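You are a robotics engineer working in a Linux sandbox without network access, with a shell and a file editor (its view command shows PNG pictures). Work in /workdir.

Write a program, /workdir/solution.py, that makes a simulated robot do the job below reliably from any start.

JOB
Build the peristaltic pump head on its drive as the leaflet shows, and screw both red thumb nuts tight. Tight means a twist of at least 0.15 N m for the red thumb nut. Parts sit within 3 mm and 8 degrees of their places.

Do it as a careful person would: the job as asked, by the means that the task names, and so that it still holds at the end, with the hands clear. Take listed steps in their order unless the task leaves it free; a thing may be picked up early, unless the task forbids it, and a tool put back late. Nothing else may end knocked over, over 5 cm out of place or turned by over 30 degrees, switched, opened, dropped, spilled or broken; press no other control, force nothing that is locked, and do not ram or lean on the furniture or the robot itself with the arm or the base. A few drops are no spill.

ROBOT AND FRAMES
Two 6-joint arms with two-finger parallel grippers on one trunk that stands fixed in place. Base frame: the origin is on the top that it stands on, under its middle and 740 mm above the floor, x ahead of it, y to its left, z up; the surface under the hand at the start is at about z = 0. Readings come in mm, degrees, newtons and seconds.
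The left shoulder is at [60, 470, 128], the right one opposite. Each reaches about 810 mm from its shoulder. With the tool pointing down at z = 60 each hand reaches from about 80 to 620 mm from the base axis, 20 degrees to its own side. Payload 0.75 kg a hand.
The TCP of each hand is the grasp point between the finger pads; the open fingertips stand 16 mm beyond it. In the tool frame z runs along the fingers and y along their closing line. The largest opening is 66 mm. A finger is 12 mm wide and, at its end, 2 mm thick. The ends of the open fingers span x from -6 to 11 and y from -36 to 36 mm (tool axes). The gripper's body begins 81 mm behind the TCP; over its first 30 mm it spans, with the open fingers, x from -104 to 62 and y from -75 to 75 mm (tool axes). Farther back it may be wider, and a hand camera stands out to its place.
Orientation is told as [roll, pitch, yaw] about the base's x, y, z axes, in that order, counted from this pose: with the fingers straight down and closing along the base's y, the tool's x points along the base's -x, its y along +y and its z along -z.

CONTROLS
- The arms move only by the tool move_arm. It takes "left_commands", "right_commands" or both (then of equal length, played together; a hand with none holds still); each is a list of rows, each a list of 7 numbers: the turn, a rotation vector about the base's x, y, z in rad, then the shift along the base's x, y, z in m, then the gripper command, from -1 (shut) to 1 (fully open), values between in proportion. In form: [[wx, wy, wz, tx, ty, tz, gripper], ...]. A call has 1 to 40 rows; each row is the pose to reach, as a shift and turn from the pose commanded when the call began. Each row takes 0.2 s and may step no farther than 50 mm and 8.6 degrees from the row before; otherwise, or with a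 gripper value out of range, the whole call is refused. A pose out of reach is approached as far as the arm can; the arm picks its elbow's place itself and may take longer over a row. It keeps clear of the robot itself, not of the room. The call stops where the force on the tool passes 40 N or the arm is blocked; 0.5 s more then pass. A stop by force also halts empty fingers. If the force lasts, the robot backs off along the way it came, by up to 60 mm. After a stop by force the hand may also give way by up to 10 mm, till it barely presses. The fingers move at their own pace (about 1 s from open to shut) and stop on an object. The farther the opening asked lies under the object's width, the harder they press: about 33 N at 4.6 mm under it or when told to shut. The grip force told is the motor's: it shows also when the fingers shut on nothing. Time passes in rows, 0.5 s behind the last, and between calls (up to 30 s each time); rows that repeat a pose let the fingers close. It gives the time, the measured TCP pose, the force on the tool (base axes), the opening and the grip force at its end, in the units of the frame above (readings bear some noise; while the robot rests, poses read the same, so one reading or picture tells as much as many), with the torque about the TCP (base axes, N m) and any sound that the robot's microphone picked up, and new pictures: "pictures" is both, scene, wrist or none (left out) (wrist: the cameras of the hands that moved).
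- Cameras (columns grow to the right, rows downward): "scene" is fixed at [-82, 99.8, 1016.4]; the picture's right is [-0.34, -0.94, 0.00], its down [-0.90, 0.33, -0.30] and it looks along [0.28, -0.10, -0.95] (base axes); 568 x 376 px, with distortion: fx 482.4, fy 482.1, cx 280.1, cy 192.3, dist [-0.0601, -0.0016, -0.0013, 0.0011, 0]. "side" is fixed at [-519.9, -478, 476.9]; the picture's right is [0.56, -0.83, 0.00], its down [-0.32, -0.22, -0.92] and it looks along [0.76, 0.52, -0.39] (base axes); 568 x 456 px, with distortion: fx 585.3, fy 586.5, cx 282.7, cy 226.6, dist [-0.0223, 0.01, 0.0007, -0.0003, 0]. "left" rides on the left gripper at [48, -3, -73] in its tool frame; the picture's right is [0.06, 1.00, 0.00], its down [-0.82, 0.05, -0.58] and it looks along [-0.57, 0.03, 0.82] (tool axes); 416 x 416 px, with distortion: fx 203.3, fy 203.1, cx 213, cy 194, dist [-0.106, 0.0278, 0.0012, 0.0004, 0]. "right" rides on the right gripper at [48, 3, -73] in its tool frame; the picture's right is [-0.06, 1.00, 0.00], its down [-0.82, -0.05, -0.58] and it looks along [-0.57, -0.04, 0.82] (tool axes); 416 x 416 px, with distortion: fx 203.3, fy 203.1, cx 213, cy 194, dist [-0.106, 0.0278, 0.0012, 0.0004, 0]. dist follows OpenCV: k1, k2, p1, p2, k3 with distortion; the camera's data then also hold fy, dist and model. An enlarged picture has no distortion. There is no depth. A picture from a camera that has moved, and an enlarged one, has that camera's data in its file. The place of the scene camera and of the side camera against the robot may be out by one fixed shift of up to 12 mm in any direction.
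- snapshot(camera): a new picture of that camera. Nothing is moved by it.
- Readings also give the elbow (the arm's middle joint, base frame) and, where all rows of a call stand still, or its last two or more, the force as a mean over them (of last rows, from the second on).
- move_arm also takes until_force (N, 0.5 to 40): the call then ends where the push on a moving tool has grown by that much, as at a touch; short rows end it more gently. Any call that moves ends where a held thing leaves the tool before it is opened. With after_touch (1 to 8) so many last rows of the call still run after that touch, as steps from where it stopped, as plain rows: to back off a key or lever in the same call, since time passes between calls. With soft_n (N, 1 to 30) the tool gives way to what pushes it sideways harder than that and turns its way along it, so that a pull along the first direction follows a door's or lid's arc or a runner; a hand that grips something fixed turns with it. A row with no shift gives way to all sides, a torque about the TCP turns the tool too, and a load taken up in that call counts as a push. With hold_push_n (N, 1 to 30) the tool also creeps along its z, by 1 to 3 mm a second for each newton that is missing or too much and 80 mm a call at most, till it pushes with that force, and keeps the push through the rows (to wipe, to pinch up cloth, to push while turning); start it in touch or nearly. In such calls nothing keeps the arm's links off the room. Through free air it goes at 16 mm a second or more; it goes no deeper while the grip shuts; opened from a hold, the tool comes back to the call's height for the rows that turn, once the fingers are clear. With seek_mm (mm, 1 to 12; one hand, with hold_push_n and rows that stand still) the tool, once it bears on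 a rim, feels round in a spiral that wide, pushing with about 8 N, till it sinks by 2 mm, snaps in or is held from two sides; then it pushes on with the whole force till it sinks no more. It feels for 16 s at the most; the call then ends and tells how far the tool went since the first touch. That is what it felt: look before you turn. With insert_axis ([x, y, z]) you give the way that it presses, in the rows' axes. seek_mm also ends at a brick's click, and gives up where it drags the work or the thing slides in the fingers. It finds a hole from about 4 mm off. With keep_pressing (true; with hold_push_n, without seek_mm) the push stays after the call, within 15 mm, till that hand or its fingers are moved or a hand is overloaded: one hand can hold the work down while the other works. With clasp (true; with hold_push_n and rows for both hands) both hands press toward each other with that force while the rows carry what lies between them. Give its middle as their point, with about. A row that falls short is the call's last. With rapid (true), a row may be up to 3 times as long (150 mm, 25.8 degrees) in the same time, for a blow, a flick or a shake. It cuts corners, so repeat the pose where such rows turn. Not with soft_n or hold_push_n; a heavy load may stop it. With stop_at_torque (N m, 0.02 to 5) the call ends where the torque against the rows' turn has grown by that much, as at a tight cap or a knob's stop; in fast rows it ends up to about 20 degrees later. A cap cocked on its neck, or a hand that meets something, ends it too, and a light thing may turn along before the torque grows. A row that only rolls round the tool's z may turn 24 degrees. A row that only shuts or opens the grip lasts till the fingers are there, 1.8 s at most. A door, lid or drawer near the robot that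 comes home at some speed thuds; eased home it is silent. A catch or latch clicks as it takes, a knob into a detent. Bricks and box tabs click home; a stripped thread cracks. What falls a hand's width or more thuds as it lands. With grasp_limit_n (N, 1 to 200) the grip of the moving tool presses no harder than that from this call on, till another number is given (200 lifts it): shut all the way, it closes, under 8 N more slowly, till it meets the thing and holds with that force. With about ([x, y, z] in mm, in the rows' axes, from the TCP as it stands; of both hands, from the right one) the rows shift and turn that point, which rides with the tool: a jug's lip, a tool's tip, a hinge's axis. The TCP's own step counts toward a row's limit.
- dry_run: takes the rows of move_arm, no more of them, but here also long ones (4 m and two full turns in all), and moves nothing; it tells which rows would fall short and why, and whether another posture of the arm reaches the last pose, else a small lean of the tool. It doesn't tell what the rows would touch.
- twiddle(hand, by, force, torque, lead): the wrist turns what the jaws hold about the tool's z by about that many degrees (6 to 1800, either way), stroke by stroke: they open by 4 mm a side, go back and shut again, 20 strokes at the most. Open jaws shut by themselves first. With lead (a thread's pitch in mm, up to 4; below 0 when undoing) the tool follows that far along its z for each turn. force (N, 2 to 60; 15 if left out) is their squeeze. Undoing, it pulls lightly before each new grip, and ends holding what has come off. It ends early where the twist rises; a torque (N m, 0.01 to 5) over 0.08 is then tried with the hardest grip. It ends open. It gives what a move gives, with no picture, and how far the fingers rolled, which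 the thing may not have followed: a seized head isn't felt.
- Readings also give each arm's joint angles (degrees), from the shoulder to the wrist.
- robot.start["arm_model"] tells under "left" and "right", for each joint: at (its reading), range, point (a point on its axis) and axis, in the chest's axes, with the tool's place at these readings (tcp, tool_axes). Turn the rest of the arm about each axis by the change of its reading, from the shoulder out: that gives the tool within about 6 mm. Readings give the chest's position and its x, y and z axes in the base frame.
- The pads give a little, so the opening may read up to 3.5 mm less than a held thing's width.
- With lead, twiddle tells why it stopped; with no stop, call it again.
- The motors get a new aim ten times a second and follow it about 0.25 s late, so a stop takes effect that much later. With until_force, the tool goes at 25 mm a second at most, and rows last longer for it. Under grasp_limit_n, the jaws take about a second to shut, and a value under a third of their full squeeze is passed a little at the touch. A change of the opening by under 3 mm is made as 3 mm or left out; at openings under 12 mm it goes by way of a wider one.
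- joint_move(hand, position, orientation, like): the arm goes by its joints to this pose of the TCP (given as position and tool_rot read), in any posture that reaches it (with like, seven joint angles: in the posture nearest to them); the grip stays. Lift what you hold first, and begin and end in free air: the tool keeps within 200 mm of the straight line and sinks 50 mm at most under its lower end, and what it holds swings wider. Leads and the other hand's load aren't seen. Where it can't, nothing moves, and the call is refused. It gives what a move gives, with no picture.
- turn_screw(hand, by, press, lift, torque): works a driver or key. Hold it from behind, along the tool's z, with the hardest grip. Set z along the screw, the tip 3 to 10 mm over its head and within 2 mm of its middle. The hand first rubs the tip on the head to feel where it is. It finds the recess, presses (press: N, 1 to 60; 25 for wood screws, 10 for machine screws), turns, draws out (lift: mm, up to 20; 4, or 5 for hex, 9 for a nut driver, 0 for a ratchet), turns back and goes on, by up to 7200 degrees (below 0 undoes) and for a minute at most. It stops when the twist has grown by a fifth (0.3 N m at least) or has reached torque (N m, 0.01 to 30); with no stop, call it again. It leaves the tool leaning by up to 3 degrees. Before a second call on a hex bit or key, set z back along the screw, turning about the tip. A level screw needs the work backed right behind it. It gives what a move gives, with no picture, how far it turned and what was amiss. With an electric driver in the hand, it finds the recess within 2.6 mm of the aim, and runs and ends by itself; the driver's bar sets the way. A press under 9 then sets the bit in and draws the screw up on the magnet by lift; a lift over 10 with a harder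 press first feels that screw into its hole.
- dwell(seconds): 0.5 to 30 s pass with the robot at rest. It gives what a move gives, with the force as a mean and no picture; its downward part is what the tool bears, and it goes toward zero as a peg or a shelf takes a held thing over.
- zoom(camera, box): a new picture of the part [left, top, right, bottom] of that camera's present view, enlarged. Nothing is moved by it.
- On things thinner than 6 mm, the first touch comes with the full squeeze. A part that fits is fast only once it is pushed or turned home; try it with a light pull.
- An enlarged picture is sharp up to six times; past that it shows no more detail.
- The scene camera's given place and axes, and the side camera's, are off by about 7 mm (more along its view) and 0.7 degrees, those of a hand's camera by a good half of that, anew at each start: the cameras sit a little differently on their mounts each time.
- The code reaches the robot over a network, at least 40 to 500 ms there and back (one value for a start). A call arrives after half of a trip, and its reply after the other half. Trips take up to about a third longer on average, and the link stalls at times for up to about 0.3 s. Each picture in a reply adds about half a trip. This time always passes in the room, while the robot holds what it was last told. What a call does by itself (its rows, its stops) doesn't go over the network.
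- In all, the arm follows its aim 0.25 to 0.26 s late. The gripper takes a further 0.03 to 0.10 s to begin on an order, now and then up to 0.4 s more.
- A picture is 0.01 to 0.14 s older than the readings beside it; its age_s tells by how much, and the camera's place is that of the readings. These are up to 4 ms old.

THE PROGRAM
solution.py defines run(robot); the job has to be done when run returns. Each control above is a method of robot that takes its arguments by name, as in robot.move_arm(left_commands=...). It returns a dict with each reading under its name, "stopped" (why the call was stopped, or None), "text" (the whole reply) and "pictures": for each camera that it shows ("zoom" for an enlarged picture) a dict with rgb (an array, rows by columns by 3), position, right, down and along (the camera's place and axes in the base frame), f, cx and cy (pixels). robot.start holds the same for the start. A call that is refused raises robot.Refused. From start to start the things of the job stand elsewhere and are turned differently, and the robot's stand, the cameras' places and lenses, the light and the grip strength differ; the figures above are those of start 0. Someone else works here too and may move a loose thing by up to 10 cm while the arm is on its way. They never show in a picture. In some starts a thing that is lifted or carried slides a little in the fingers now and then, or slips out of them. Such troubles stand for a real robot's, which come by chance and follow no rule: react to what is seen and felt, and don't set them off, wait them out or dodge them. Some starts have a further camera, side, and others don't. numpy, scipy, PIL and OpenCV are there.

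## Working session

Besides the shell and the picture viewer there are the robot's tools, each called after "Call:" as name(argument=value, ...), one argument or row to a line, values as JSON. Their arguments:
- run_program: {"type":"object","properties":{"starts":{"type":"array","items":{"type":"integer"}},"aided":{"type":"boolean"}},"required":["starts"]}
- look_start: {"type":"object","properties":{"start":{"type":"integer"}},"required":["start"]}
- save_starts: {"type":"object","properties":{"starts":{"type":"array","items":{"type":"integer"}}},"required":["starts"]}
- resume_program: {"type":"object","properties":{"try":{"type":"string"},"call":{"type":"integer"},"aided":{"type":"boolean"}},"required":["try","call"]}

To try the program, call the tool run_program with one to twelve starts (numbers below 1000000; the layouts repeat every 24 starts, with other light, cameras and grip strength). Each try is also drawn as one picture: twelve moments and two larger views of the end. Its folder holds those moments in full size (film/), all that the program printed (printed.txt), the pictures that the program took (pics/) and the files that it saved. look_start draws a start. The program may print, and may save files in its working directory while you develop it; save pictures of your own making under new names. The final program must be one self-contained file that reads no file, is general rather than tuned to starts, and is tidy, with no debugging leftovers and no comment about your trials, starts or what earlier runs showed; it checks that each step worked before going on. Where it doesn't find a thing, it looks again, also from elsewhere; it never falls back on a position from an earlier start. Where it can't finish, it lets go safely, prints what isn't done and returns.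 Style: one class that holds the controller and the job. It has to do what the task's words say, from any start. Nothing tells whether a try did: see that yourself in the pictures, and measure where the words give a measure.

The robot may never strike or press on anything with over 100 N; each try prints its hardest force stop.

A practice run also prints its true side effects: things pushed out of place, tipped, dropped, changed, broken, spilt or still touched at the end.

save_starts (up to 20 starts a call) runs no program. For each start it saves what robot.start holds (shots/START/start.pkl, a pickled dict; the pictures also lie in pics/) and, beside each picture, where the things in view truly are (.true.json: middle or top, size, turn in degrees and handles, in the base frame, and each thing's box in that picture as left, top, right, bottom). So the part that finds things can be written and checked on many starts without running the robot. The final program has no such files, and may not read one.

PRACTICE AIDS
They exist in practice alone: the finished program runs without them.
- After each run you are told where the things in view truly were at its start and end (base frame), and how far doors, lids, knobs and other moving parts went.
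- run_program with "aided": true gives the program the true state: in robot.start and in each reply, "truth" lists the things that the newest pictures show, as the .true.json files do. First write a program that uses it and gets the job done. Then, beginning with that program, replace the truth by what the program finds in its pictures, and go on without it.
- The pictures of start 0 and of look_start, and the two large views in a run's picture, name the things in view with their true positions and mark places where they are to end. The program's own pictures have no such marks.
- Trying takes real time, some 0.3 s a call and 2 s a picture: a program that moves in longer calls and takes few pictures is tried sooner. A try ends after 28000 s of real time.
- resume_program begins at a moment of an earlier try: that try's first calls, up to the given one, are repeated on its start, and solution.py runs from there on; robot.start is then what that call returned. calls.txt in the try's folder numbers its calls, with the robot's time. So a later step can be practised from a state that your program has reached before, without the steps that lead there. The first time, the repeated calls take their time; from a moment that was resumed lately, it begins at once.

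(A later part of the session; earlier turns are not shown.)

```bash
cd /workdir && wc -l src/*.py devtail.py && cat src/m_control.py
```

```text
   14 src/0_head.py
  360 src/a_vision.py
  138 src/b_parts.py
  207 src/c_arms.py
  153 src/d_finding.py
  133 src/e_planning.py
  324 src/m_control.py
   82 devtail.py
 1411 total
# ---------------------------------------------------------------- the controller and the job

# The heights above its seat at which a part meets the pins or the shaft that it goes on.
ENTRIES = {"rotor": (46.5, 23.0), "roller": (26.0,), "plate": (21.0, 6.5), "cassette": (37.0, 14.0), "nut": (0.0,)}


class PumpBuilder:
    def __init__(self, robot):
        self.robot = robot
        self.arms = [new_arm(name, robot.start) for name in ("right", "left")]
        self.mast = new_thing("mast", np.eye(4), 15.0)
        self.feet = [new_thing("arm foot", frame(None, arm.shoulder * [1, 1, 0]), 8.0) for arm in self.arms]
        self.things = [self.mast, *self.feet]
        self.drive, self.rotor, self.table, self.at_work = None, None, None, None

    def others(self, *spared):
        return [thing for thing in self.things if not any(thing is one for one in spared)]

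    def screens(self, *spared):
        return [(thing.shape, thing.pose, min(thing.doubt, 4.0) + 0.4) for thing in self.others(*spared)]

    # -------- moving

    def heard(self, reply):
        for arm in self.arms:
            take_readings(arm, reply)
        return reply

    def move(self, arm, path, opening=None, hold=0, **options):
        """Take the tool through true poses; the last of them is held for some rows more."""
        if opening is not None:
            arm.asked = opening
        grip = float(np.clip(2 * arm.asked / FULL_OPENING - 1, -1, 1))
        readings = as_read(arm, path)
        readings += [readings[-1]] * hold
        origin = arm.read
        for first in range(0, len(readings), 24):
            stretch = readings[first:first + 24]
            steps = [gap(origin, pose) for pose in stretch]
            rows = [[*step[3:].tolist(), *(step[:3] / 1000).tolist(), grip] for step in steps]
            reply = self.heard(self.robot.move_arm(**{arm.name + "_commands": rows}, **options))
            origin = stretch[-1]
            if reply["stopped"]:
                break
        return reply

    def slide(self, arm, goal, pace=10.0, **options):
        return self.move(arm, glide(arm, true_pose(arm), goal, pace), **options)

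    def set_jaws(self, arm, opening):
        self.move(arm, [true_pose(arm)], opening, hold=1)

    def settle(self, arm, goal, slack=0.5, point=(0.0, 0.0, FINGERTIP)):
        """Edge up to a pose till a point of the tool is within slack (mm) of its place, sideways."""
        for _ in range(7):
            now = true_pose(arm)
            miss = carry(goal, point) - carry(now, point)
            if np.hypot(*miss[:2]) < slack and abs(miss[2]) < 1.2 and np.linalg.norm(gap(now, goal)[3:]) < 0.025 * slack:
                return True
            self.slide(arm, goal, hold=1)
        return False

    def travel(self, arm, goal, opening=None):
        """Go to a pose through the open, once the other arm is out of the way."""
        if self.at_work and self.at_work is not arm:
            self.park(self.at_work)
        self.at_work = arm
        opening = arm.asked if opening is None else opening
        path = route(arm, goal, max(opening, arm.opening), self.things)
        if path is None:
            raise RuntimeError("no free way for the %s hand" % arm.name)
        stopped = self.move(arm, path, opening, hold=2)["stopped"]
        if stopped:
            raise RuntimeError("the %s hand was stopped on its way: %s" % (arm.name, stopped))

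    def park(self, arm):
        self.travel(arm, tool_pose([200, 360 * arm.side, 300], -45 * arm.side), FULL_OPENING)
        self.at_work = None

    def go_over(self, arm, point, height, yaw):
        """Go, fingers down, to the free place nearest to the one above a point."""
        for pose in within_reach(arm, np.array([point[0], point[1], height], float), yaw):
            if room(arm, pose, FULL_OPENING, self.things) > WIDE_BERTH:
                return self.travel(arm, pose, FULL_OPENING)
        raise RuntimeError("no free place to look from")

    # -------- looking

    def seen_by(self, arm, picture):
        view = view_of(picture)
        view.arm, view.joints, view.opening = arm, arm.joints, arm.opening
        return placed(view)

    def look(self, arm):
        return self.seen_by(arm, self.robot.snapshot(camera=arm.name)["pictures"][arm.name])

    def zoom(self, arm, point, radius):
        """An enlarged picture of what lies within a radius of a point."""
        lens, size = arm.lens, arm.lens.rgb.shape[0]
        lens.pose = true_pose(arm) @ arm.mount
        ring = project(lens, point + radius * np.vstack([lens.pose[:3, :2].T, -lens.pose[:3, :2].T]))
        half = float(np.clip(np.ptp(ring, axis=0).max() / 2, size / 12, size / 2))
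        x, y = np.clip((ring.min(0) + ring.max(0)) / 2, half, size - half).tolist()
        reply = self.robot.zoom(camera=arm.name, box=[x - half, y - half, x + half, y + half])
        return self.seen_by(arm, reply["pictures"]["zoom"])

    def place_camera(self, arm):
        """Find out how the camera sits on the hand; tell whether that worked."""
        mount = camera_mount(arm, self.zoom(arm, carry(true_pose(arm), [0, 0, 8]), 50))
        if mount is not None:
            arm.mount = mount
        return mount is not None

    def sight_drive(self, arm, wide):
        """A sighting of the drive, if the arm's wide view shows its collar."""
        for pixel in blobs(wide, "brass")[:3]:
            fit = fit_drive(wide, pixel)
            if fit.share > LIKELY:
                view = self.zoom(arm, carry(fit.pose, [0, 14, DECK]), 105)
                fit = fit_shape(SHAPES["drive"], fit.pose, view, (3, 2, 1, 0.6), (3, 3, 4, 3, 3, 3))
                if fit.share > LIKELY:
                    return sighting(view, fit)
        return None

    def survey(self):
        """Look the table over with both hands, and learn from the drive how the arms differ from their readings."""
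        for arm in self.arms:
            self.park(arm)
        views, sightings = [], []
        for arm in self.arms:
            known, found = False, None
            for number, (x, y, yaw) in enumerate([(130, 280, -90), (170, 70, -90), (240, 100, 0), (200, 0, -45)]):
                if number >= 2 and found:
                    break
                self.go_over(arm, (x, y * arm.side), 300, yaw * arm.side)
                known = known or self.place_camera(arm)
                views.append(self.look(arm))
                if number == 0:
                    arm.table = table_colour(views[-1])
                elif known:
                    found = self.sight_drive(arm, views[-1])
            if not found:
                raise RuntimeError("the %s hand doesn't find the drive" % arm.name)
            sightings.append(found)
            if not self.drive:
                self.drive = new_thing("drive", np.eye(4))
                self.things.append(self.drive)
            self.drive.pose = calibrate(self.arms, sightings)
            for height, yaw in ((215, -10), (190, -150)):
                self.go_over(arm, middle_of(self.drive), height, yaw * arm.side)
                view = self.zoom(arm, carry(self.drive.pose, [0, 14, DECK]), 105)
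                fit = fit_shape(self.drive.shape, self.drive.pose, view, (16, 8, 4, 2, 1, 0.6), (12, 12, 8, 4, 4, 5))
                if fit.share > LIKELY:
                    sightings.append(sighting(view, fit))
                    self.drive.pose = calibrate(self.arms, sightings)
        self.map_table([placed(view) for view in views])

    def map_table(self, views):
        for view in views:
            fit = fit_shape(self.mast.shape, self.mast.pose, view, (self.mast.doubt + 6, 8, 3),
                            (self.mast.doubt, self.mast.doubt, 0.5, 0.1, 0.1, 0.1), self.screens(self.mast))
            if fit.share > 0.4 and fit.count > 20:
                self.mast.pose, self.mast.doubt = fit.pose, 4.0
        for arm, foot in zip(self.arms, self.feet):
            foot.pose[:2, 3] = arm.shoulder[:2] + arm.errors[6:8]
        self.table = chart(views, "table", 0.0, self.screens())
        agreement, pose = best_match(self.table, leaflet_stencil, 290)
        if agreement > LIKELY:
            self.things.append(new_thing("leaflet", pose, 10.0))
        self.take_stock(views)

    def loose(self, *kinds):
        return [thing for thing in self.things if thing.loose and thing.kind in kinds]

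    def take_stock(self, views):
        """Note the loose parts that these views show and that aren't known yet."""
        if not any(thing.kind == "cassette" for thing in self.things):
            agreement, pose = best_match(chart(views, "dark", 24.0, self.screens()), cassette_stencil, 100)
            if agreement > LIKELY:
                self.things.append(new_thing("cassette", pose, 4.0, True))
        for colour in ("blue", "red", "light"):
            patches = [(rays(view, [pixel])[0, 2], view, pixel) for view in views for pixel in blobs(view, colour)]
            for _, view, pixel in sorted(patches, key=lambda patch: patch[0]):
                place = on_level(view, [pixel], PATCHES[colour][0])
                twins = [thing for thing in self.things if COLOUR.get(thing.kind) == colour
                         and np.linalg.norm(middle_of(thing) - place) < thing.shape.radius + 2 * thing.doubt]
                if not twins and not screened(place, view.pose[:3, 3], self.screens(*self.loose(*COLOUR)))[0]:
                    fit = recognise(view, colour, pixel, self.screens(*self.loose(*COLOUR)))
                    if fit:
                        self.things.append(new_thing(fit.kind, fit.pose, 4.0, True))

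    def examine(self, arm, part):
        """Look at a loose part from close by and bring its pose up to date; forget it if it isn't there."""
        view = self.zoom(arm, middle_of(part), part.shape.radius + 12 + 3 * part.doubt)
        screens = [(thing.shape, thing.pose, 0.5) for thing in self.others(part) if not thing.loose]
        upright = tilt_of(part.pose) < 5
        guess = frame(about_z(yaw_of(part.pose)), part.pose[:3, 3]) if upright else part.pose
        spread = (8, 8, 3, 1, 1, 8) if upright else (8, 8, 4, 6, 6, 8)
        fit = best_fit(part.kind, [guess], view, 5 + 2 * part.doubt, spread, screens)
        if part.kind in COLOUR and not (fit.share > SURE and filled(view, part.kind, fit.pose) > 0.6):
            near = [pixel for pixel in blobs(view, COLOUR[part.kind])
                    if np.linalg.norm(on_level(view, [pixel], middle_of(part)[2]) - middle_of(part)) < 35]
            other = recognise(view, COLOUR[part.kind], near[0], screens) if near else None
            if other and other.merit > merit(fit):
                fit, part.kind, part.shape = other, other.kind, SHAPES[other.kind]
        if fit.share < LIKELY:
            self.things = self.others(part)
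            self.take_stock([self.look(arm)])
            return False
        part.pose, part.doubt = fit.pose, 0.0
        return True

    def check_load(self, arm):
        """See how the held part sits in the fingers."""
        part = arm.load
        view = self.zoom(arm, carry(true_pose(arm) @ part.in_tool, part.shape.middle), part.shape.radius + 8)
        view.pose, view.screens = arm.mount, [(finger, np.eye(4), margin) for finger, _, margin in view.screens]
        fit = fit_shape(part.shape, part.in_tool, view, (4, 2, 1, 0.6), (3, 0.5, 2, 1, 3, 3))
        if fit.share < LIKELY:
            raise RuntimeError("the %s isn't seen in the fingers" % part.kind)
        part.in_tool = fit.pose

    def check_base(self, arm, base):
        """See where the drive, or the rotor on it, is from here."""
        centre, radius = ([0, 14, DECK], 90) if base is self.drive else (base.shape.middle, 42)
        view = self.zoom(arm, carry(base.pose, centre), radius)
        screens = self.screens(base) + [(arm.load.shape, view.tool @ arm.load.in_tool, 1.0)]
        fit = fit_shape(base.shape, base.pose, view, (4, 2, 1, 0.6), (3, 3, 1.5, 0.5, 0.5, 2), screens)
        if fit.share < LIKELY:
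            raise RuntimeError("the %s isn't where it was" % base.kind)
        return fit.pose

    # -------- handling parts

    def take(self, arm, part, grip):
        """Pick a part up; tell whether it is in the hand."""
        expected = part.pose @ grip.tool
        self.travel(arm, backed_off(expected, STANDOFF), grip.opening)
        kind = part.kind
        if not self.examine(arm, part) or part.kind != kind:
            return False
        tool = part.pose @ grip.tool
        change = gap(expected, tool)
        if np.linalg.norm(change[:3]) > 20 or np.linalg.norm(change[3:]) > 0.25:
            return False
        self.settle(arm, backed_off(tool, 22), 1.0)
        self.slide(arm, backed_off(tool, 2), 5.0, until_force=20)
        self.settle(arm, tool, 1.0)
        self.set_jaws(arm, 0.0)
        if abs(arm.opening + 1.5 - grip.width) > 4:
            self.set_jaws(arm, grip.opening)
            self.slide(arm, backed_off(tool, STANDOFF))
            return False
        part.in_tool = inverse(true_pose(arm)) @ part.pose
        part.in_tool[:3, 3] -= [0, carry(part.in_tool, carry(grip.tool, [0, 0, 10]))[1], 0]
        arm.load, self.things = part, self.others(part)
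        self.slide(arm, raised(tool, 30))
        return True

    def lower(self, arm, goal):
        """Lower the hand gently; tell by how much it stays above the goal."""
        for _ in range(3):
            before = true_pose(arm)[2, 3]
            self.slide(arm, goal, 3.0, until_force=15)
            above = true_pose(arm)[2, 3] - goal[2, 3]
            if above < 1.0 or before - true_pose(arm)[2, 3] < 0.7:
                break
        return above

    def let_go(self, arm):
        part = arm.load
        part.pose = true_pose(arm) @ part.in_tool
        self.set_jaws(arm, min(FULL_OPENING, arm.opening + 11))
        arm.load = None
        self.things.append(part)
        self.slide(arm, raised(true_pose(arm), STANDOFF), hold=2)

    def mount(self, arm, way, base):
        """Put the held part on its seat."""
        part, entries = arm.load, ENTRIES[arm.load.kind]
        self.travel(arm, raised(way.end, entries[0] + 14) @ inverse(part.in_tool))
        self.check_load(arm)
        seat = self.check_base(arm, base) @ inverse(base.pose) @ way.seat
        spin = yaw_of(inverse(seat) @ true_pose(arm) @ part.in_tool)
        step = SYMMETRY[part.kind]
        seat = seat @ frame(about_z(spin if step < 90 else spin - wrap(spin, step)))
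        goal = seat @ inverse(part.in_tool)
        self.settle(arm, raised(goal, entries[0] + 3), 0.5, part.in_tool[:3, 3])
        for entry in entries[1:]:
            self.lower(arm, raised(goal, entry + 3))
            self.settle(arm, raised(goal, entry + 3), 0.7, part.in_tool[:3, 3])
        above = self.lower(arm, raised(goal, -1.0))
        return seat, above - 1.0

    def fit_part(self, kind, base, offsets):
        for _ in range(6):
            parts = self.loose(kind)
            if not parts:
                raise RuntimeError("no %s found" % kind)
            part = parts[0]
            seats = [base.pose @ frame(None, offset) for offset in offsets]
            way = transfers(self.arms, part, seats, self.others(part), kind == "nut")[0]
            if self.take(way.arm, part, way.grip):
                seat, above = self.mount(way.arm, way, base)
                offsets.pop([i for i, one in enumerate(seats) if one is way.seat][0])
                if kind == "nut":
                    return part
                self.let_go(way.arm)
                view = self.zoom(way.arm, middle_of(part), part.shape.radius + 10)
                fit = fit_shape(part.shape, seat, view, (4, 2, 1, 0.6), (2, 2, 3, 1, 1, 3), self.screens(part))
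                part.pose, part.loose = fit.pose, False
                return part

    def build(self):
        self.survey()
        self.rotor = self.fit_part("rotor", self.drive, [(0, 0, COLLAR)])
        pins = [(*pin, ROTOR_DISC) for pin in PINS]
        for _ in PINS:
            self.fit_part("roller", self.rotor, pins)
        self.fit_part("plate", self.rotor, [(0, 0, ROTOR_HUB)])
        self.fit_part("cassette", self.drive, [(0, 0, DECK)])
        self.fit_part("nut", self.drive, [(0, 0, SHAFT_TOP)])
```

```bash
cd /workdir && cat src/c_arms.py src/e_planning.py devtail.py build.sh
```

```text
# ---------------------------------------------------------------- the arms

FINGERTIP, PAD, FULL_OPENING = 16.0, 3.9, 66.0       # tool z of the tips, tool x of their middle
DOWN = np.diag([-1.0, 1.0, -1.0])
# How far an arm may differ from its readings: six joints, its foot's shift and its foot's tilt.
ARM_SPREAD = np.concatenate([np.radians([1.5, 0.7, 0.7, 3.5, 2.5, 3.0]), [6.0, 4.0, 1.5], np.radians([0.35, 0.35])])


def new_arm(name, start):
    model = start["arm_model"][name]
    chest = frame(np.array(start["chest axes"], float).T, start["chest position"])
    moving = [i for i, (low, high) in enumerate(model["range"]) if high > low]
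    points = carry(chest, np.array(model["point"])[moving])
    tool = chest @ frame(Rotation.from_matrix(np.array(model["tool_axes"]).T).as_matrix(), model["tcp"])
    shoulder, elbow, wrist = points[1], points[2], points[4]
    arm = SimpleNamespace(
        name=name, side=np.sign(shoulder[1]), moving=moving, rest=np.radians(model["at"])[moving], points=points,
        axes=unit(np.array(model["axis"])[moving] @ chest[:3, :3].T), tool=tool, shoulder=shoulder,
        upper=np.linalg.norm(elbow - shoulder), fore=np.linalg.norm(wrist - elbow),
        hand=np.linalg.norm(tool[:3, 3] - wrist), errors=np.zeros(len(ARM_SPREAD)), asked=FULL_OPENING, load=None)
    take_readings(arm, start)
    arm.mount = inverse(arm.read) @ view_of(start["pictures"][name]).pose
    arm.lens = view_of(start["pictures"][name])
    return arm


def take_readings(arm, reply):
    rot = Rotation.from_euler("xyz", reply[arm.name + "_tool_rot"], degrees=True).as_matrix() @ DOWN
    arm.read = frame(rot, reply[arm.name + "_position"])
    arm.joints = solve(arm, arm.read, np.radians(reply[arm.name + "_joint angles"])[arm.moving])
    arm.opening = reply[arm.name + "_gripper_width"]
    arm.force = np.array(reply[arm.name + "_ft_force"], float)


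def forward(arm, joints):
    """The tool's pose at these joint angles, and how it moves with each of them."""
    chain, points, axes = np.eye(4), [], []
    for point, axis, angle in zip(arm.points, arm.axes, joints - arm.rest):
        points.append(chain[:3, :3] @ point + chain[:3, 3])
        axes.append(chain[:3, :3] @ axis)
        rot = turn(axis * angle)
        chain = chain @ frame(rot, point - rot @ point)
    pose = chain @ arm.tool
    return pose, np.vstack([np.cross(axes, pose[:3, 3] - np.array(points)).T, np.transpose(axes)])


def solve(arm, pose, joints):
    """The joint angles near the given ones that put the tool at a pose."""
    lengths = np.array([1, 1, 1, 200, 200, 200.0])
    for _ in range(12):
        now, slope = forward(arm, joints)
        miss, slope = gap(now, pose) * lengths, slope * lengths[:, None]
        if np.abs(miss).max() < 0.01:
            break
        joints = joints + np.clip(np.linalg.solve(slope.T @ slope + 25 * np.eye(6), slope.T @ miss), -0.3, 0.3)
    return joints


def foot_error(arm, errors):
    rot = turn([errors[9], errors[10], 0.0])
    return frame(rot, arm.shoulder - rot @ arm.shoulder + errors[6:9])


def true_pose(arm, joints=None, errors=None):
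    """Where the tool really is at these joint readings."""
    joints = arm.joints if joints is None else joints
    errors = arm.errors if errors is None else errors
    return foot_error(arm, errors) @ forward(arm, joints + errors[:6])[0]


def as_read(arm, poses):
    """What the readings will say along a path of true poses."""
    joints, readings = arm.joints + arm.errors[:6], []
    for pose in poses:
        joints = solve(arm, inverse(foot_error(arm, arm.errors)) @ pose, joints)
        readings.append(forward(arm, joints - arm.errors[:6])[0])
    return readings


def posture(arm, pose):
    """How the arm stands, elbow up, with its tool at a pose (mm and degrees)."""
    shoulder = arm.shoulder + arm.errors[6:9]
    wrist = pose[:3, 3] - arm.hand * pose[:3, 2]
    reach = wrist - shoulder
    span, heading = np.linalg.norm(reach), np.arctan2(reach[1], reach[0])
    across = np.array([-np.sin(heading), np.cos(heading), 0.0])
    raised = np.arccos(np.clip((arm.upper ** 2 + span ** 2 - arm.fore ** 2) / (2 * arm.upper * span), -1, 1))
    elbow = shoulder + turn(-raised * across) @ reach * arm.upper / span
    forearm = unit(wrist - elbow)
    hinge = unit(cross(forearm, pose[:3, 2]))
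    return SimpleNamespace(
        shoulder=shoulder, elbow=elbow, wrist=wrist, span=span, heading=np.degrees(heading),
        bend=np.degrees(np.arccos(np.clip(forearm @ pose[:3, 2], -1, 1))),
        twist=np.degrees(np.arccos(np.clip(hinge @ across, -1, 1))),
        roll=np.degrees(np.arctan2(hinge @ pose[:3, 0], hinge @ pose[:3, 1])))


def strain(arm, pose):
    """How awkward a pose is for an arm: 0 is easy, and infinite is out of its reach."""
    stand = posture(arm, pose)
    spare = arm.upper + arm.fore - stand.span
    if spare < 12 or stand.span < 130 or not 15 < stand.bend < 119 or stand.twist > 75 or abs(stand.roll) > 158:
        return np.inf
    return (max(0.0, 45 - spare) / 12) ** 2 + (max(0.0, abs(stand.roll) - 100) / 40) ** 2 + (stand.twist / 45) ** 2


def tool_pose(position, yaw, swing=(0.0, 0.0, 0.0)):
    return frame(turn(swing) @ about_z(yaw) @ DOWN, position)


def glide(arm, start, goal, pace=30.0):
    """Poses along a straight line; the hand turns whichever way its wrist allows."""
    ends = []
    for pose in (start, goal):
        swing, stand = swing_between(-UP, pose[:3, 2]), posture(arm, pose)
        yaw = yaw_of(turn(-swing) @ pose[:3, :3] @ DOWN)
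        heading = wrap(stand.heading + 90 * arm.side) - 90 * arm.side
        ends.append(np.concatenate([pose[:3, 3], swing, [heading + stand.roll + wrap(yaw - heading - stand.roll)]]))
    change = ends[1] - ends[0]
    count = max(np.linalg.norm(change[:3]) / pace, (np.degrees(np.linalg.norm(change[3:6])) + abs(change[6])) / 7)
    count = max(1, int(np.ceil(count)))
    return [tool_pose(at[:3], at[6], at[3:6]) for at in (ends[0] + change * (i + 1) / count for i in range(count))]


def finger_shape(opening):
    """The outline of the two fingers as the hand's camera sees it, in the tool's frame."""
    shape, sight = new_shape(), np.array([-4.0, 0.0, 9.0])
    for side in (1, -1):
        near, far, root, outer, flank = ((x, side * (opening / 2 + y), z) for x, y, z in (
            (8.8, -0.05, 16), (-1.0, -0.15, 15.8), (-21.2, 5.55, -40), (8.8, 1.75, 16), (11.6, 7.85, 2)))
        for start, end, out, pitch in ((near, far, (0, -side, 0), 1.0), (far, root, (0, -side, 0), 2.0),
                                       (outer, flank, (1, 0, 0), 1.0)):
            step = unit(np.subtract(end, start))
            add_line(shape, start + step, end - step, out + sight, out - sight, DARK, pitch=pitch)
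    return shape


def finger_solids(opening, side):
    """One finger, from its root to its tip, in the tool's frame."""
    levels = [(-81, -30, 30, 5, 30), (-45, -25, 30, 5, 28), (-14, -12, 15, 1, 15), (4, -6, 11.3, 0, 7),
              (FINGERTIP, -4, 9, 0, 2)]
    sizes = [(x0, x1, *sorted((side * (opening / 2 + y0), side * (opening / 2 + y1)))) for _, x0, x1, y0, y1 in levels]
    return [solid("box", levels[i][0], levels[i + 1][0], sizes[i], sizes[i + 1]) for i in range(len(levels) - 1)]


HAND_BODY = skin([solid("box", -115, -81, (-32, 32, -75, 75)), solid("box", -100, -70, (32, 62, -17, 17)),
                  solid("box", -165, -103, (-104, -32, -27, 27)), solid("box", -215, -115, (-35, 35, -35, 35))], 14.0)


@lru_cache(maxsize=None)
def hand_shape(opening):
    """The fingers as screens, and the hand's skin with the room that each of its points needs."""
    fingers = [finger_solids(opening, side) for side in (1, -1)]
    points = np.vstack([skin(finger[2:], 3.5) for finger in fingers] + [skin(finger[:2], 10.0) for finger in fingers]
                       + [HAND_BODY])
    return SimpleNamespace(fingers=[body(*finger) for finger in fingers], skin=points,
                           room=np.interp(-points[:, 2], [-5, 20, 80], [0.0, 1.0, 5.0]))


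def camera_mount(arm, view):
    """The camera's pose on the hand, from where a picture shows the fingers; None if they aren't made out."""
    shape = finger_shape(view.opening)
    view = SimpleNamespace(**{**vars(view), "pose": arm.mount, "screens": []})
    points, _, out, _, _ = outline(shape, arm.mount[:3, 3])
    points, out = points[points[:, 2] > -5], out[points[:, 2] > -5]
    shifts = np.stack(np.meshgrid(*[np.arange(-12.0, 13)] * 3), axis=-1).reshape(-1, 1, 3)
    light = np.log(cv2.GaussianBlur(view.rgb.mean(2), (0, 0), 1.5) + 15)
    beside, within = (sampled(light, project(view, points + step * unit(out) + shifts)) for step in (1.5, -1.5))
    guess = frame(None, shifts[np.minimum(beside - within, 0.6).mean(1).argmax(), 0])
    fit = fit_shape(shape, guess, view, (2.0, 1.0, 0.6), (8, 8, 8, 0.6, 0.6, 0.6))
    return inverse(fit.pose) @ arm.mount if fit.share > 0.7 and fit.count > 50 else None


def calibrate(arms, sightings):
    """Set the arms' errors so that all sightings of the drive agree, and give the drive's pose."""
    def unpacked(values):
        errors = {arm.name: part * ARM_SPREAD for arm, part in zip(arms, values[3:].reshape(len(arms), -1))}
        return frame(about_z(values[2]), (values[0], values[1], 0.0)), errors

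    def residuals(values):
        drive, errors = unpacked(values)
        return np.concatenate([values[3:]] + [
            gap(drive, true_pose(seen.arm, seen.joints, errors[seen.arm.name]) @ seen.in_tool) / seen.spread
            for seen in sightings])

    last = true_pose(sightings[-1].arm, sightings[-1].joints) @ sightings[-1].in_tool
    start = np.concatenate([last[:2, 3], [yaw_of(last)]] + [arm.errors / ARM_SPREAD for arm in arms])
    drive, errors = unpacked(least_squares(residuals, start, loss="soft_l1", f_scale=2.0).x)
    for arm in arms:
        arm.errors = errors[arm.name]
    return drive


def sighting(view, fit):
    spread = np.hypot(fit.error, [0.4, 0.4, 0.4, 0.25, 0.25, 0.25])
    return SimpleNamespace(arm=view.arm, joints=view.joints, in_tool=inverse(view.tool) @ fit.pose,
                           spread=np.concatenate([spread[:3], np.radians(spread[3:])]))


def placed(view):
    """A hand camera's view, put where the arm's calibration says it was taken."""
    view.tool = true_pose(view.arm, view.joints)
    view.pose = view.tool @ view.arm.mount
    view.screens = [(finger, view.tool, 0.6) for finger in hand_shape(round(view.opening)).fingers]
    return view
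# ---------------------------------------------------------------- planning grips and routes

def grip_table(point, depth, across, width, play, yaws, leans, cost=0.0):
    """Ways to hold a part: this point of it lies between the pads, depth above the fingertips."""
    grips = []
    for lean in leans:
        for yaw in yaws:
            rot = about_z(yaw) @ turn([0.0, np.radians(lean), 0.0]) @ DOWN
            grips.append(SimpleNamespace(
                tool=frame(rot, point - rot @ [across, 0.0, FINGERTIP - depth]), yaw=yaw, style=(width, lean),
                width=width, opening=min(FULL_OPENING, width + 2 * play), cost=cost + (abs(lean) / 15) ** 1.5))
    return grips


ALL_ROUND, LEANS = range(0, 360, 15), (0, 15, -15, 30, -30, 45, -45)
GRIPS = {
    "rotor": (grip_table((0, 0, 20), 7, 2.0, 21.0, 6, range(45, 360, 90), [0])
              + grip_table((0, 0, 3), 2, 2.5, 58.0, 4, ALL_ROUND, LEANS[:5], 4.0)),
    "roller": grip_table((0, 0, 12), 7, 2.5, 16.0, 6, ALL_ROUND, LEANS),
    "plate": grip_table((0, 0, 5), 4, 2.5, 58.0, 4, ALL_ROUND, LEANS[:5]),
    "cassette": grip_table((0, 62, 16), 9, 2.5, 24.0, 7, (90, 270), LEANS[:5]),
    "nut": grip_table((0, 0, 9.5), 6, 0.5, 20.4, 6, ALL_ROUND, LEANS),
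}
SYMMETRY = {"rotor": 90, "roller": 15, "plate": 90, "cassette": 360, "nut": 15}
STANDOFF, WIDE_BERTH, TRAVEL_HEIGHT = 45.0, 22.0, 190.0


def backed_off(tool, length):
    return tool @ frame(None, (0, 0, -length))


def raised(pose, height):
    return frame(pose[:3, :3], pose[:3, 3] + height * UP)


def room(arm, tool, opening, things, load=None):
    """How far (mm) the hand, what it holds and the forearm stay from the table and the things."""
    hand, stand = hand_shape(round(opening)), posture(arm, tool)
    points = [carry(tool, hand.skin), np.linspace(stand.elbow, stand.wrist, 12)]
    needs = [hand.room, np.full(12, 40.0)]
    if load:
        points.append(carry(tool @ load.in_tool, load.shape.skin))
        needs.append(np.zeros(len(load.shape.skin)))
    points, needs = np.vstack(points), np.concatenate(needs)
    least = min(WIDE_BERTH + 20, (points[:, 2] - needs).min())
    for thing in things:
        near = ((points - middle_of(thing)) ** 2).sum(1) < (thing.shape.radius + thing.doubt + least + needs) ** 2
        if near.any():
            apart = distance(thing.shape.solids, carry(inverse(thing.pose), points[near]))
            least = min(least, (apart - needs[near]).min() - thing.doubt)
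    return least


def grip_cost(arm, grip, pose, things, clear):
    """What speaks against holding a part like this at a pose; clear tells the way from there into the open."""
    tool = pose @ grip.tool
    stations = [tool, clear(tool, STANDOFF / 3), clear(tool, STANDOFF)]
    cost = max(strain(arm, station) for station in stations)
    if cost == np.inf:
        return cost
    least = min(room(arm, station, grip.opening, things) for station in stations)
    return cost + 12 / (least + 0.5) if least > 0.5 else np.inf


def transfers(arms, part, seats, things, square=False):
    """The ways in which one hand can take a part and put it on one of the seats, best first."""
    styles, found = {}, []
    for grip in GRIPS[part.kind]:
        styles.setdefault((grip.style, grip.yaw % SYMMETRY[part.kind]), []).append(grip)
    for grips in sorted(styles.values(), key=lambda grips: grips[0].cost):
        if (square and grips[0].style[1]) or (found and grips[0].cost > min(way.cost for way in found)):
            continue
        for arm in arms:
            take, grip = min(((grip_cost(arm, grip, part.pose, things, backed_off), grip) for grip in grips),
                             key=lambda pair: pair[0])
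            if take < np.inf:
                put, seat, end = min(((grip_cost(arm, end, seat, things, raised), seat, end)
                                      for seat in seats for end in grips), key=lambda triple: triple[0])
                if put < np.inf:
                    found.append(SimpleNamespace(arm=arm, grip=grip, seat=seat, cost=take + put + grip.cost,
                                                 end=seat @ end.tool @ inverse(grip.tool)))
    return sorted(found, key=lambda way: way.cost)


def within_reach(arm, position, yaw):
    """An easy pose with the fingers down, as near as may be to the one asked for."""
    easy = np.array([220.0, 200.0 * arm.side, position[2]])
    for share in np.linspace(0, 1, 21):
        for change in (0, 30, -30, 60, -60, 90, -90, 135, -135, 180):
            pose = tool_pose(position + share * (easy - position), yaw + change)
            if strain(arm, pose) < 3:
                yield pose


def route(arm, goal, opening, things):
    """A path to a pose that gives everything a wide berth, except as it begins and ends; None if there is none."""
    start, chance = true_pose(arm), np.random.default_rng(0)
    ends = [(pose[:3, 3], room(arm, pose, opening, things, arm.load)) for pose in (start, goal)]

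    def leg(first, last, berth):
        least = np.inf
        for pose in glide(arm, first, last, 12.0):
            free = room(arm, pose, opening, things, arm.load)
            need = min([berth] + [at_end - 1.5 + 0.15 * np.linalg.norm(pose[:3, 3] - end) for end, at_end in ends])
            if free < need or (strain(arm, pose) == np.inf and np.linalg.norm(pose[:3, 3] - ends[0][0]) > 30):
                return None
            least = min(least, free)
        return glide(arm, first, last, float(np.clip(1.2 * least, 12, 36)))

    def over(pose, scatter):
        height = max(TRAVEL_HEIGHT - pose[2, 3], 0.0)
        stop = raised(pose, height * (1 - scatter * chance.random()))
        return nudged(stop, scatter * chance.normal(size=6) * [45, 45, 25, 0.15, 0.15, 0.3])

    for attempt in range(400):
        scatter, stops = min(max(attempt - 1, 0) / 25, 1.0), [start, goal]
        if attempt:
            stops[1:1] = [over(start, scatter), over(goal, scatter)]
        if attempt and attempt % 2 == 0:
            middle = (stops[1][:3, 3] + stops[2][:3, 3]) / 2 + scatter * chance.normal(size=3) * [90, 70, 20]
            middle[2] = max(middle[2], TRAVEL_HEIGHT)
            stops.insert(2, next(within_reach(arm, middle, yaw_of(stops[chance.integers(1, 3)][:3, :3] @ DOWN)), start))
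        path = []
        for first, last in zip(stops, stops[1:]):
            poses = leg(first, last, WIDE_BERTH if attempt < 150 else WIDE_BERTH / 2)
            if poses is None:
                break
            path += poses
        else:
            return path
    return None


import pickle, time, traceback, functools
class Logged:
    def __init__(s, robot):
        s._r = robot; s.start = robot.start; s.Refused = robot.Refused; s.log = [dict(call='start', r=robot.start)]; s.n = 0; s.lines = []; s.depth = 0
    def __getattr__(s, name):
        f = getattr(s._r, name)
        def g(**k):
            s.n += 1
            try: r = f(**k)
            except s.Refused as e:
                s.log.append(dict(call=name, n=s.n, k=k, refused=str(e))); s.say('REFUSED', name, str(e)[:200]); raise
            s.log.append(dict(call=name, n=s.n, k=k, r=r))
            if name not in ('move_arm', 'zoom', 'snapshot', 'dry_run'): s.say(name, k, r['text'][:0], r.get('stopped'))
            return r
        return g
    def say(s, *a): s.lines.append('%3d ' % s.n + ' ' * s.depth + ' '.join(str(x) for x in a))
    def note(s, tag, **k): s.log.append(dict(call='note', n=s.n, tag=tag, **k))
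    def save(s):
        pickle.dump(s.log, open('log.pkl', 'wb')); open('trace.txt', 'w').write('\n'.join(s.lines) + '\n')
R = None
np.set_printoptions(precision=1, suppress=True, linewidth=200)
DEG = np.array([1, 1, 1] + [57.3] * 3)
def brief(x):
    if isinstance(x, SimpleNamespace):
        if hasattr(x, 'shoulder'): return x.name[0].upper()
        if hasattr(x, 'share'): return 'fit %.2f/%d' % (x.share, x.count)
        if hasattr(x, 'kind'): return '%s%s' % (x.kind, x.pose[:3, 3])
        if hasattr(x, 'style'): return 'grip%s/%d' % (x.style, x.yaw)
        return '.'
    if isinstance(x, np.ndarray): return str(x[:3, 3]) if x.shape == (4, 4) else str(x) if x.size < 7 else '.'
    if isinstance(x, float): return '%.1f' % x
    if isinstance(x, (list, tuple)): return '[%s]' % ' '.join(brief(y) for y in x) if len(x) < 4 else '[%d]' % len(x)
    if isinstance(x, dict): return '.'
    return str(x)
def traced(name, f):
    @functools.wraps(f)
    def g(self, *a, **k):
        R.say('>' + name, *[brief(x) for x in a]); R.depth += 1
        try: r = f(self, *a, **k)
        finally: R.depth -= 1
        if r is not None: R.say('<' + name, brief(r))
        return r
    return g
def instrument():
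    global fit_shape, best_fit, calibrate
    quiet = {'heard', 'others', 'screens', 'slide', 'seen_by', 'look', 'zoom', 'loose', 'move', 'set_jaws'}
    for n, f in list(vars(PumpBuilder).items()):
        if callable(f) and n[0] != '_' and n not in quiet: setattr(PumpBuilder, n, traced(n, f))
    mv = PumpBuilder.move
    def move(self, arm, path, opening=None, hold=0, **o):
        p0 = true_pose(arm); r = mv(self, arm, path, opening, hold, **o); p = true_pose(arm)
        R.say('mv', len(path), 'went', gap(p0, p)[:3], 'off', gap(path[-1], p) * DEG, 'F', arm.force, 'w', arm.opening, o or '', r['stopped'] or '')
        return r
    PumpBuilder.move = move
    state = dict(inside=0); fs, bf, cb = fit_shape, best_fit, calibrate
    def rec(kind, guess, view, r, t0):
        R.say('fit', kind, '%.2f/%d' % (r.share, r.count), 'at', r.pose[:3, 3], 'yaw %.1f tilt %.1f' % (yaw_of(r.pose), tilt_of(r.pose)), 'd', gap(guess, r.pose) * DEG, 'err', np.array2string(r.error, precision=2), '%.1fs' % (time.process_time() - t0))
        m = r.match
        if m: R.note('fit', kind=kind, rgb=view.rgb.astype(np.uint8), px=project(view, carry(r.pose, m.points)), good=(np.abs(misses(m, r.pose)) < m.slack) & (m.weight > .25), share=r.share, pose=r.pose, guess=guess,
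                     view={k: v for k, v in vars(view).items() if k in ('pose', 'focal', 'centre', 'dist', 'opening', 'tool')})
    def fit_shape(shape, guess, view, *a):
        t0 = time.process_time(); r = fs(shape, guess, view, *a)
        if not state['inside']: rec(([k for k, v in SHAPES.items() if v is shape] + ['fingers'])[0], guess, view, r, t0)
        return r
    def best_fit(kind, guesses, view, *a):
        t0 = time.process_time(); state['inside'] += 1
        try: r = bf(kind, guesses, view, *a)
        finally: state['inside'] -= 1
        rec(kind + '*', guesses[0], view, r, t0); return r
    def calibrate(arms, sightings):
        d = cb(arms, sightings)
        R.say('cal', d[:2, 3], '%.1f' % yaw_of(d), *[gap(d, true_pose(s.arm, s.joints) @ s.in_tool) * DEG for s in sightings[-3:]]); return d
    globals().update(fit_shape=fit_shape, best_fit=best_fit, calibrate=calibrate)
def run(robot):
    global R
    R = Logged(robot); instrument(); B = PumpBuilder(R)
    try: dev(B)
    except Exception: R.say(traceback.format_exc()); print(traceback.format_exc()[-400:])
    finally:
        R.say('cpu %.0f' % time.process_time()); R.save()
        pickle.dump({k: v for k, v in vars(B).items() if k != 'robot'}, open('state.pkl', 'wb'))
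def dev(B): B.build()
#!/bin/bash
# usage: build.sh [tail files]
cd /workdir; cat src/*.py "$@" > solution.py; python3 -m py_compile solution.py && wc -l solution.py
```

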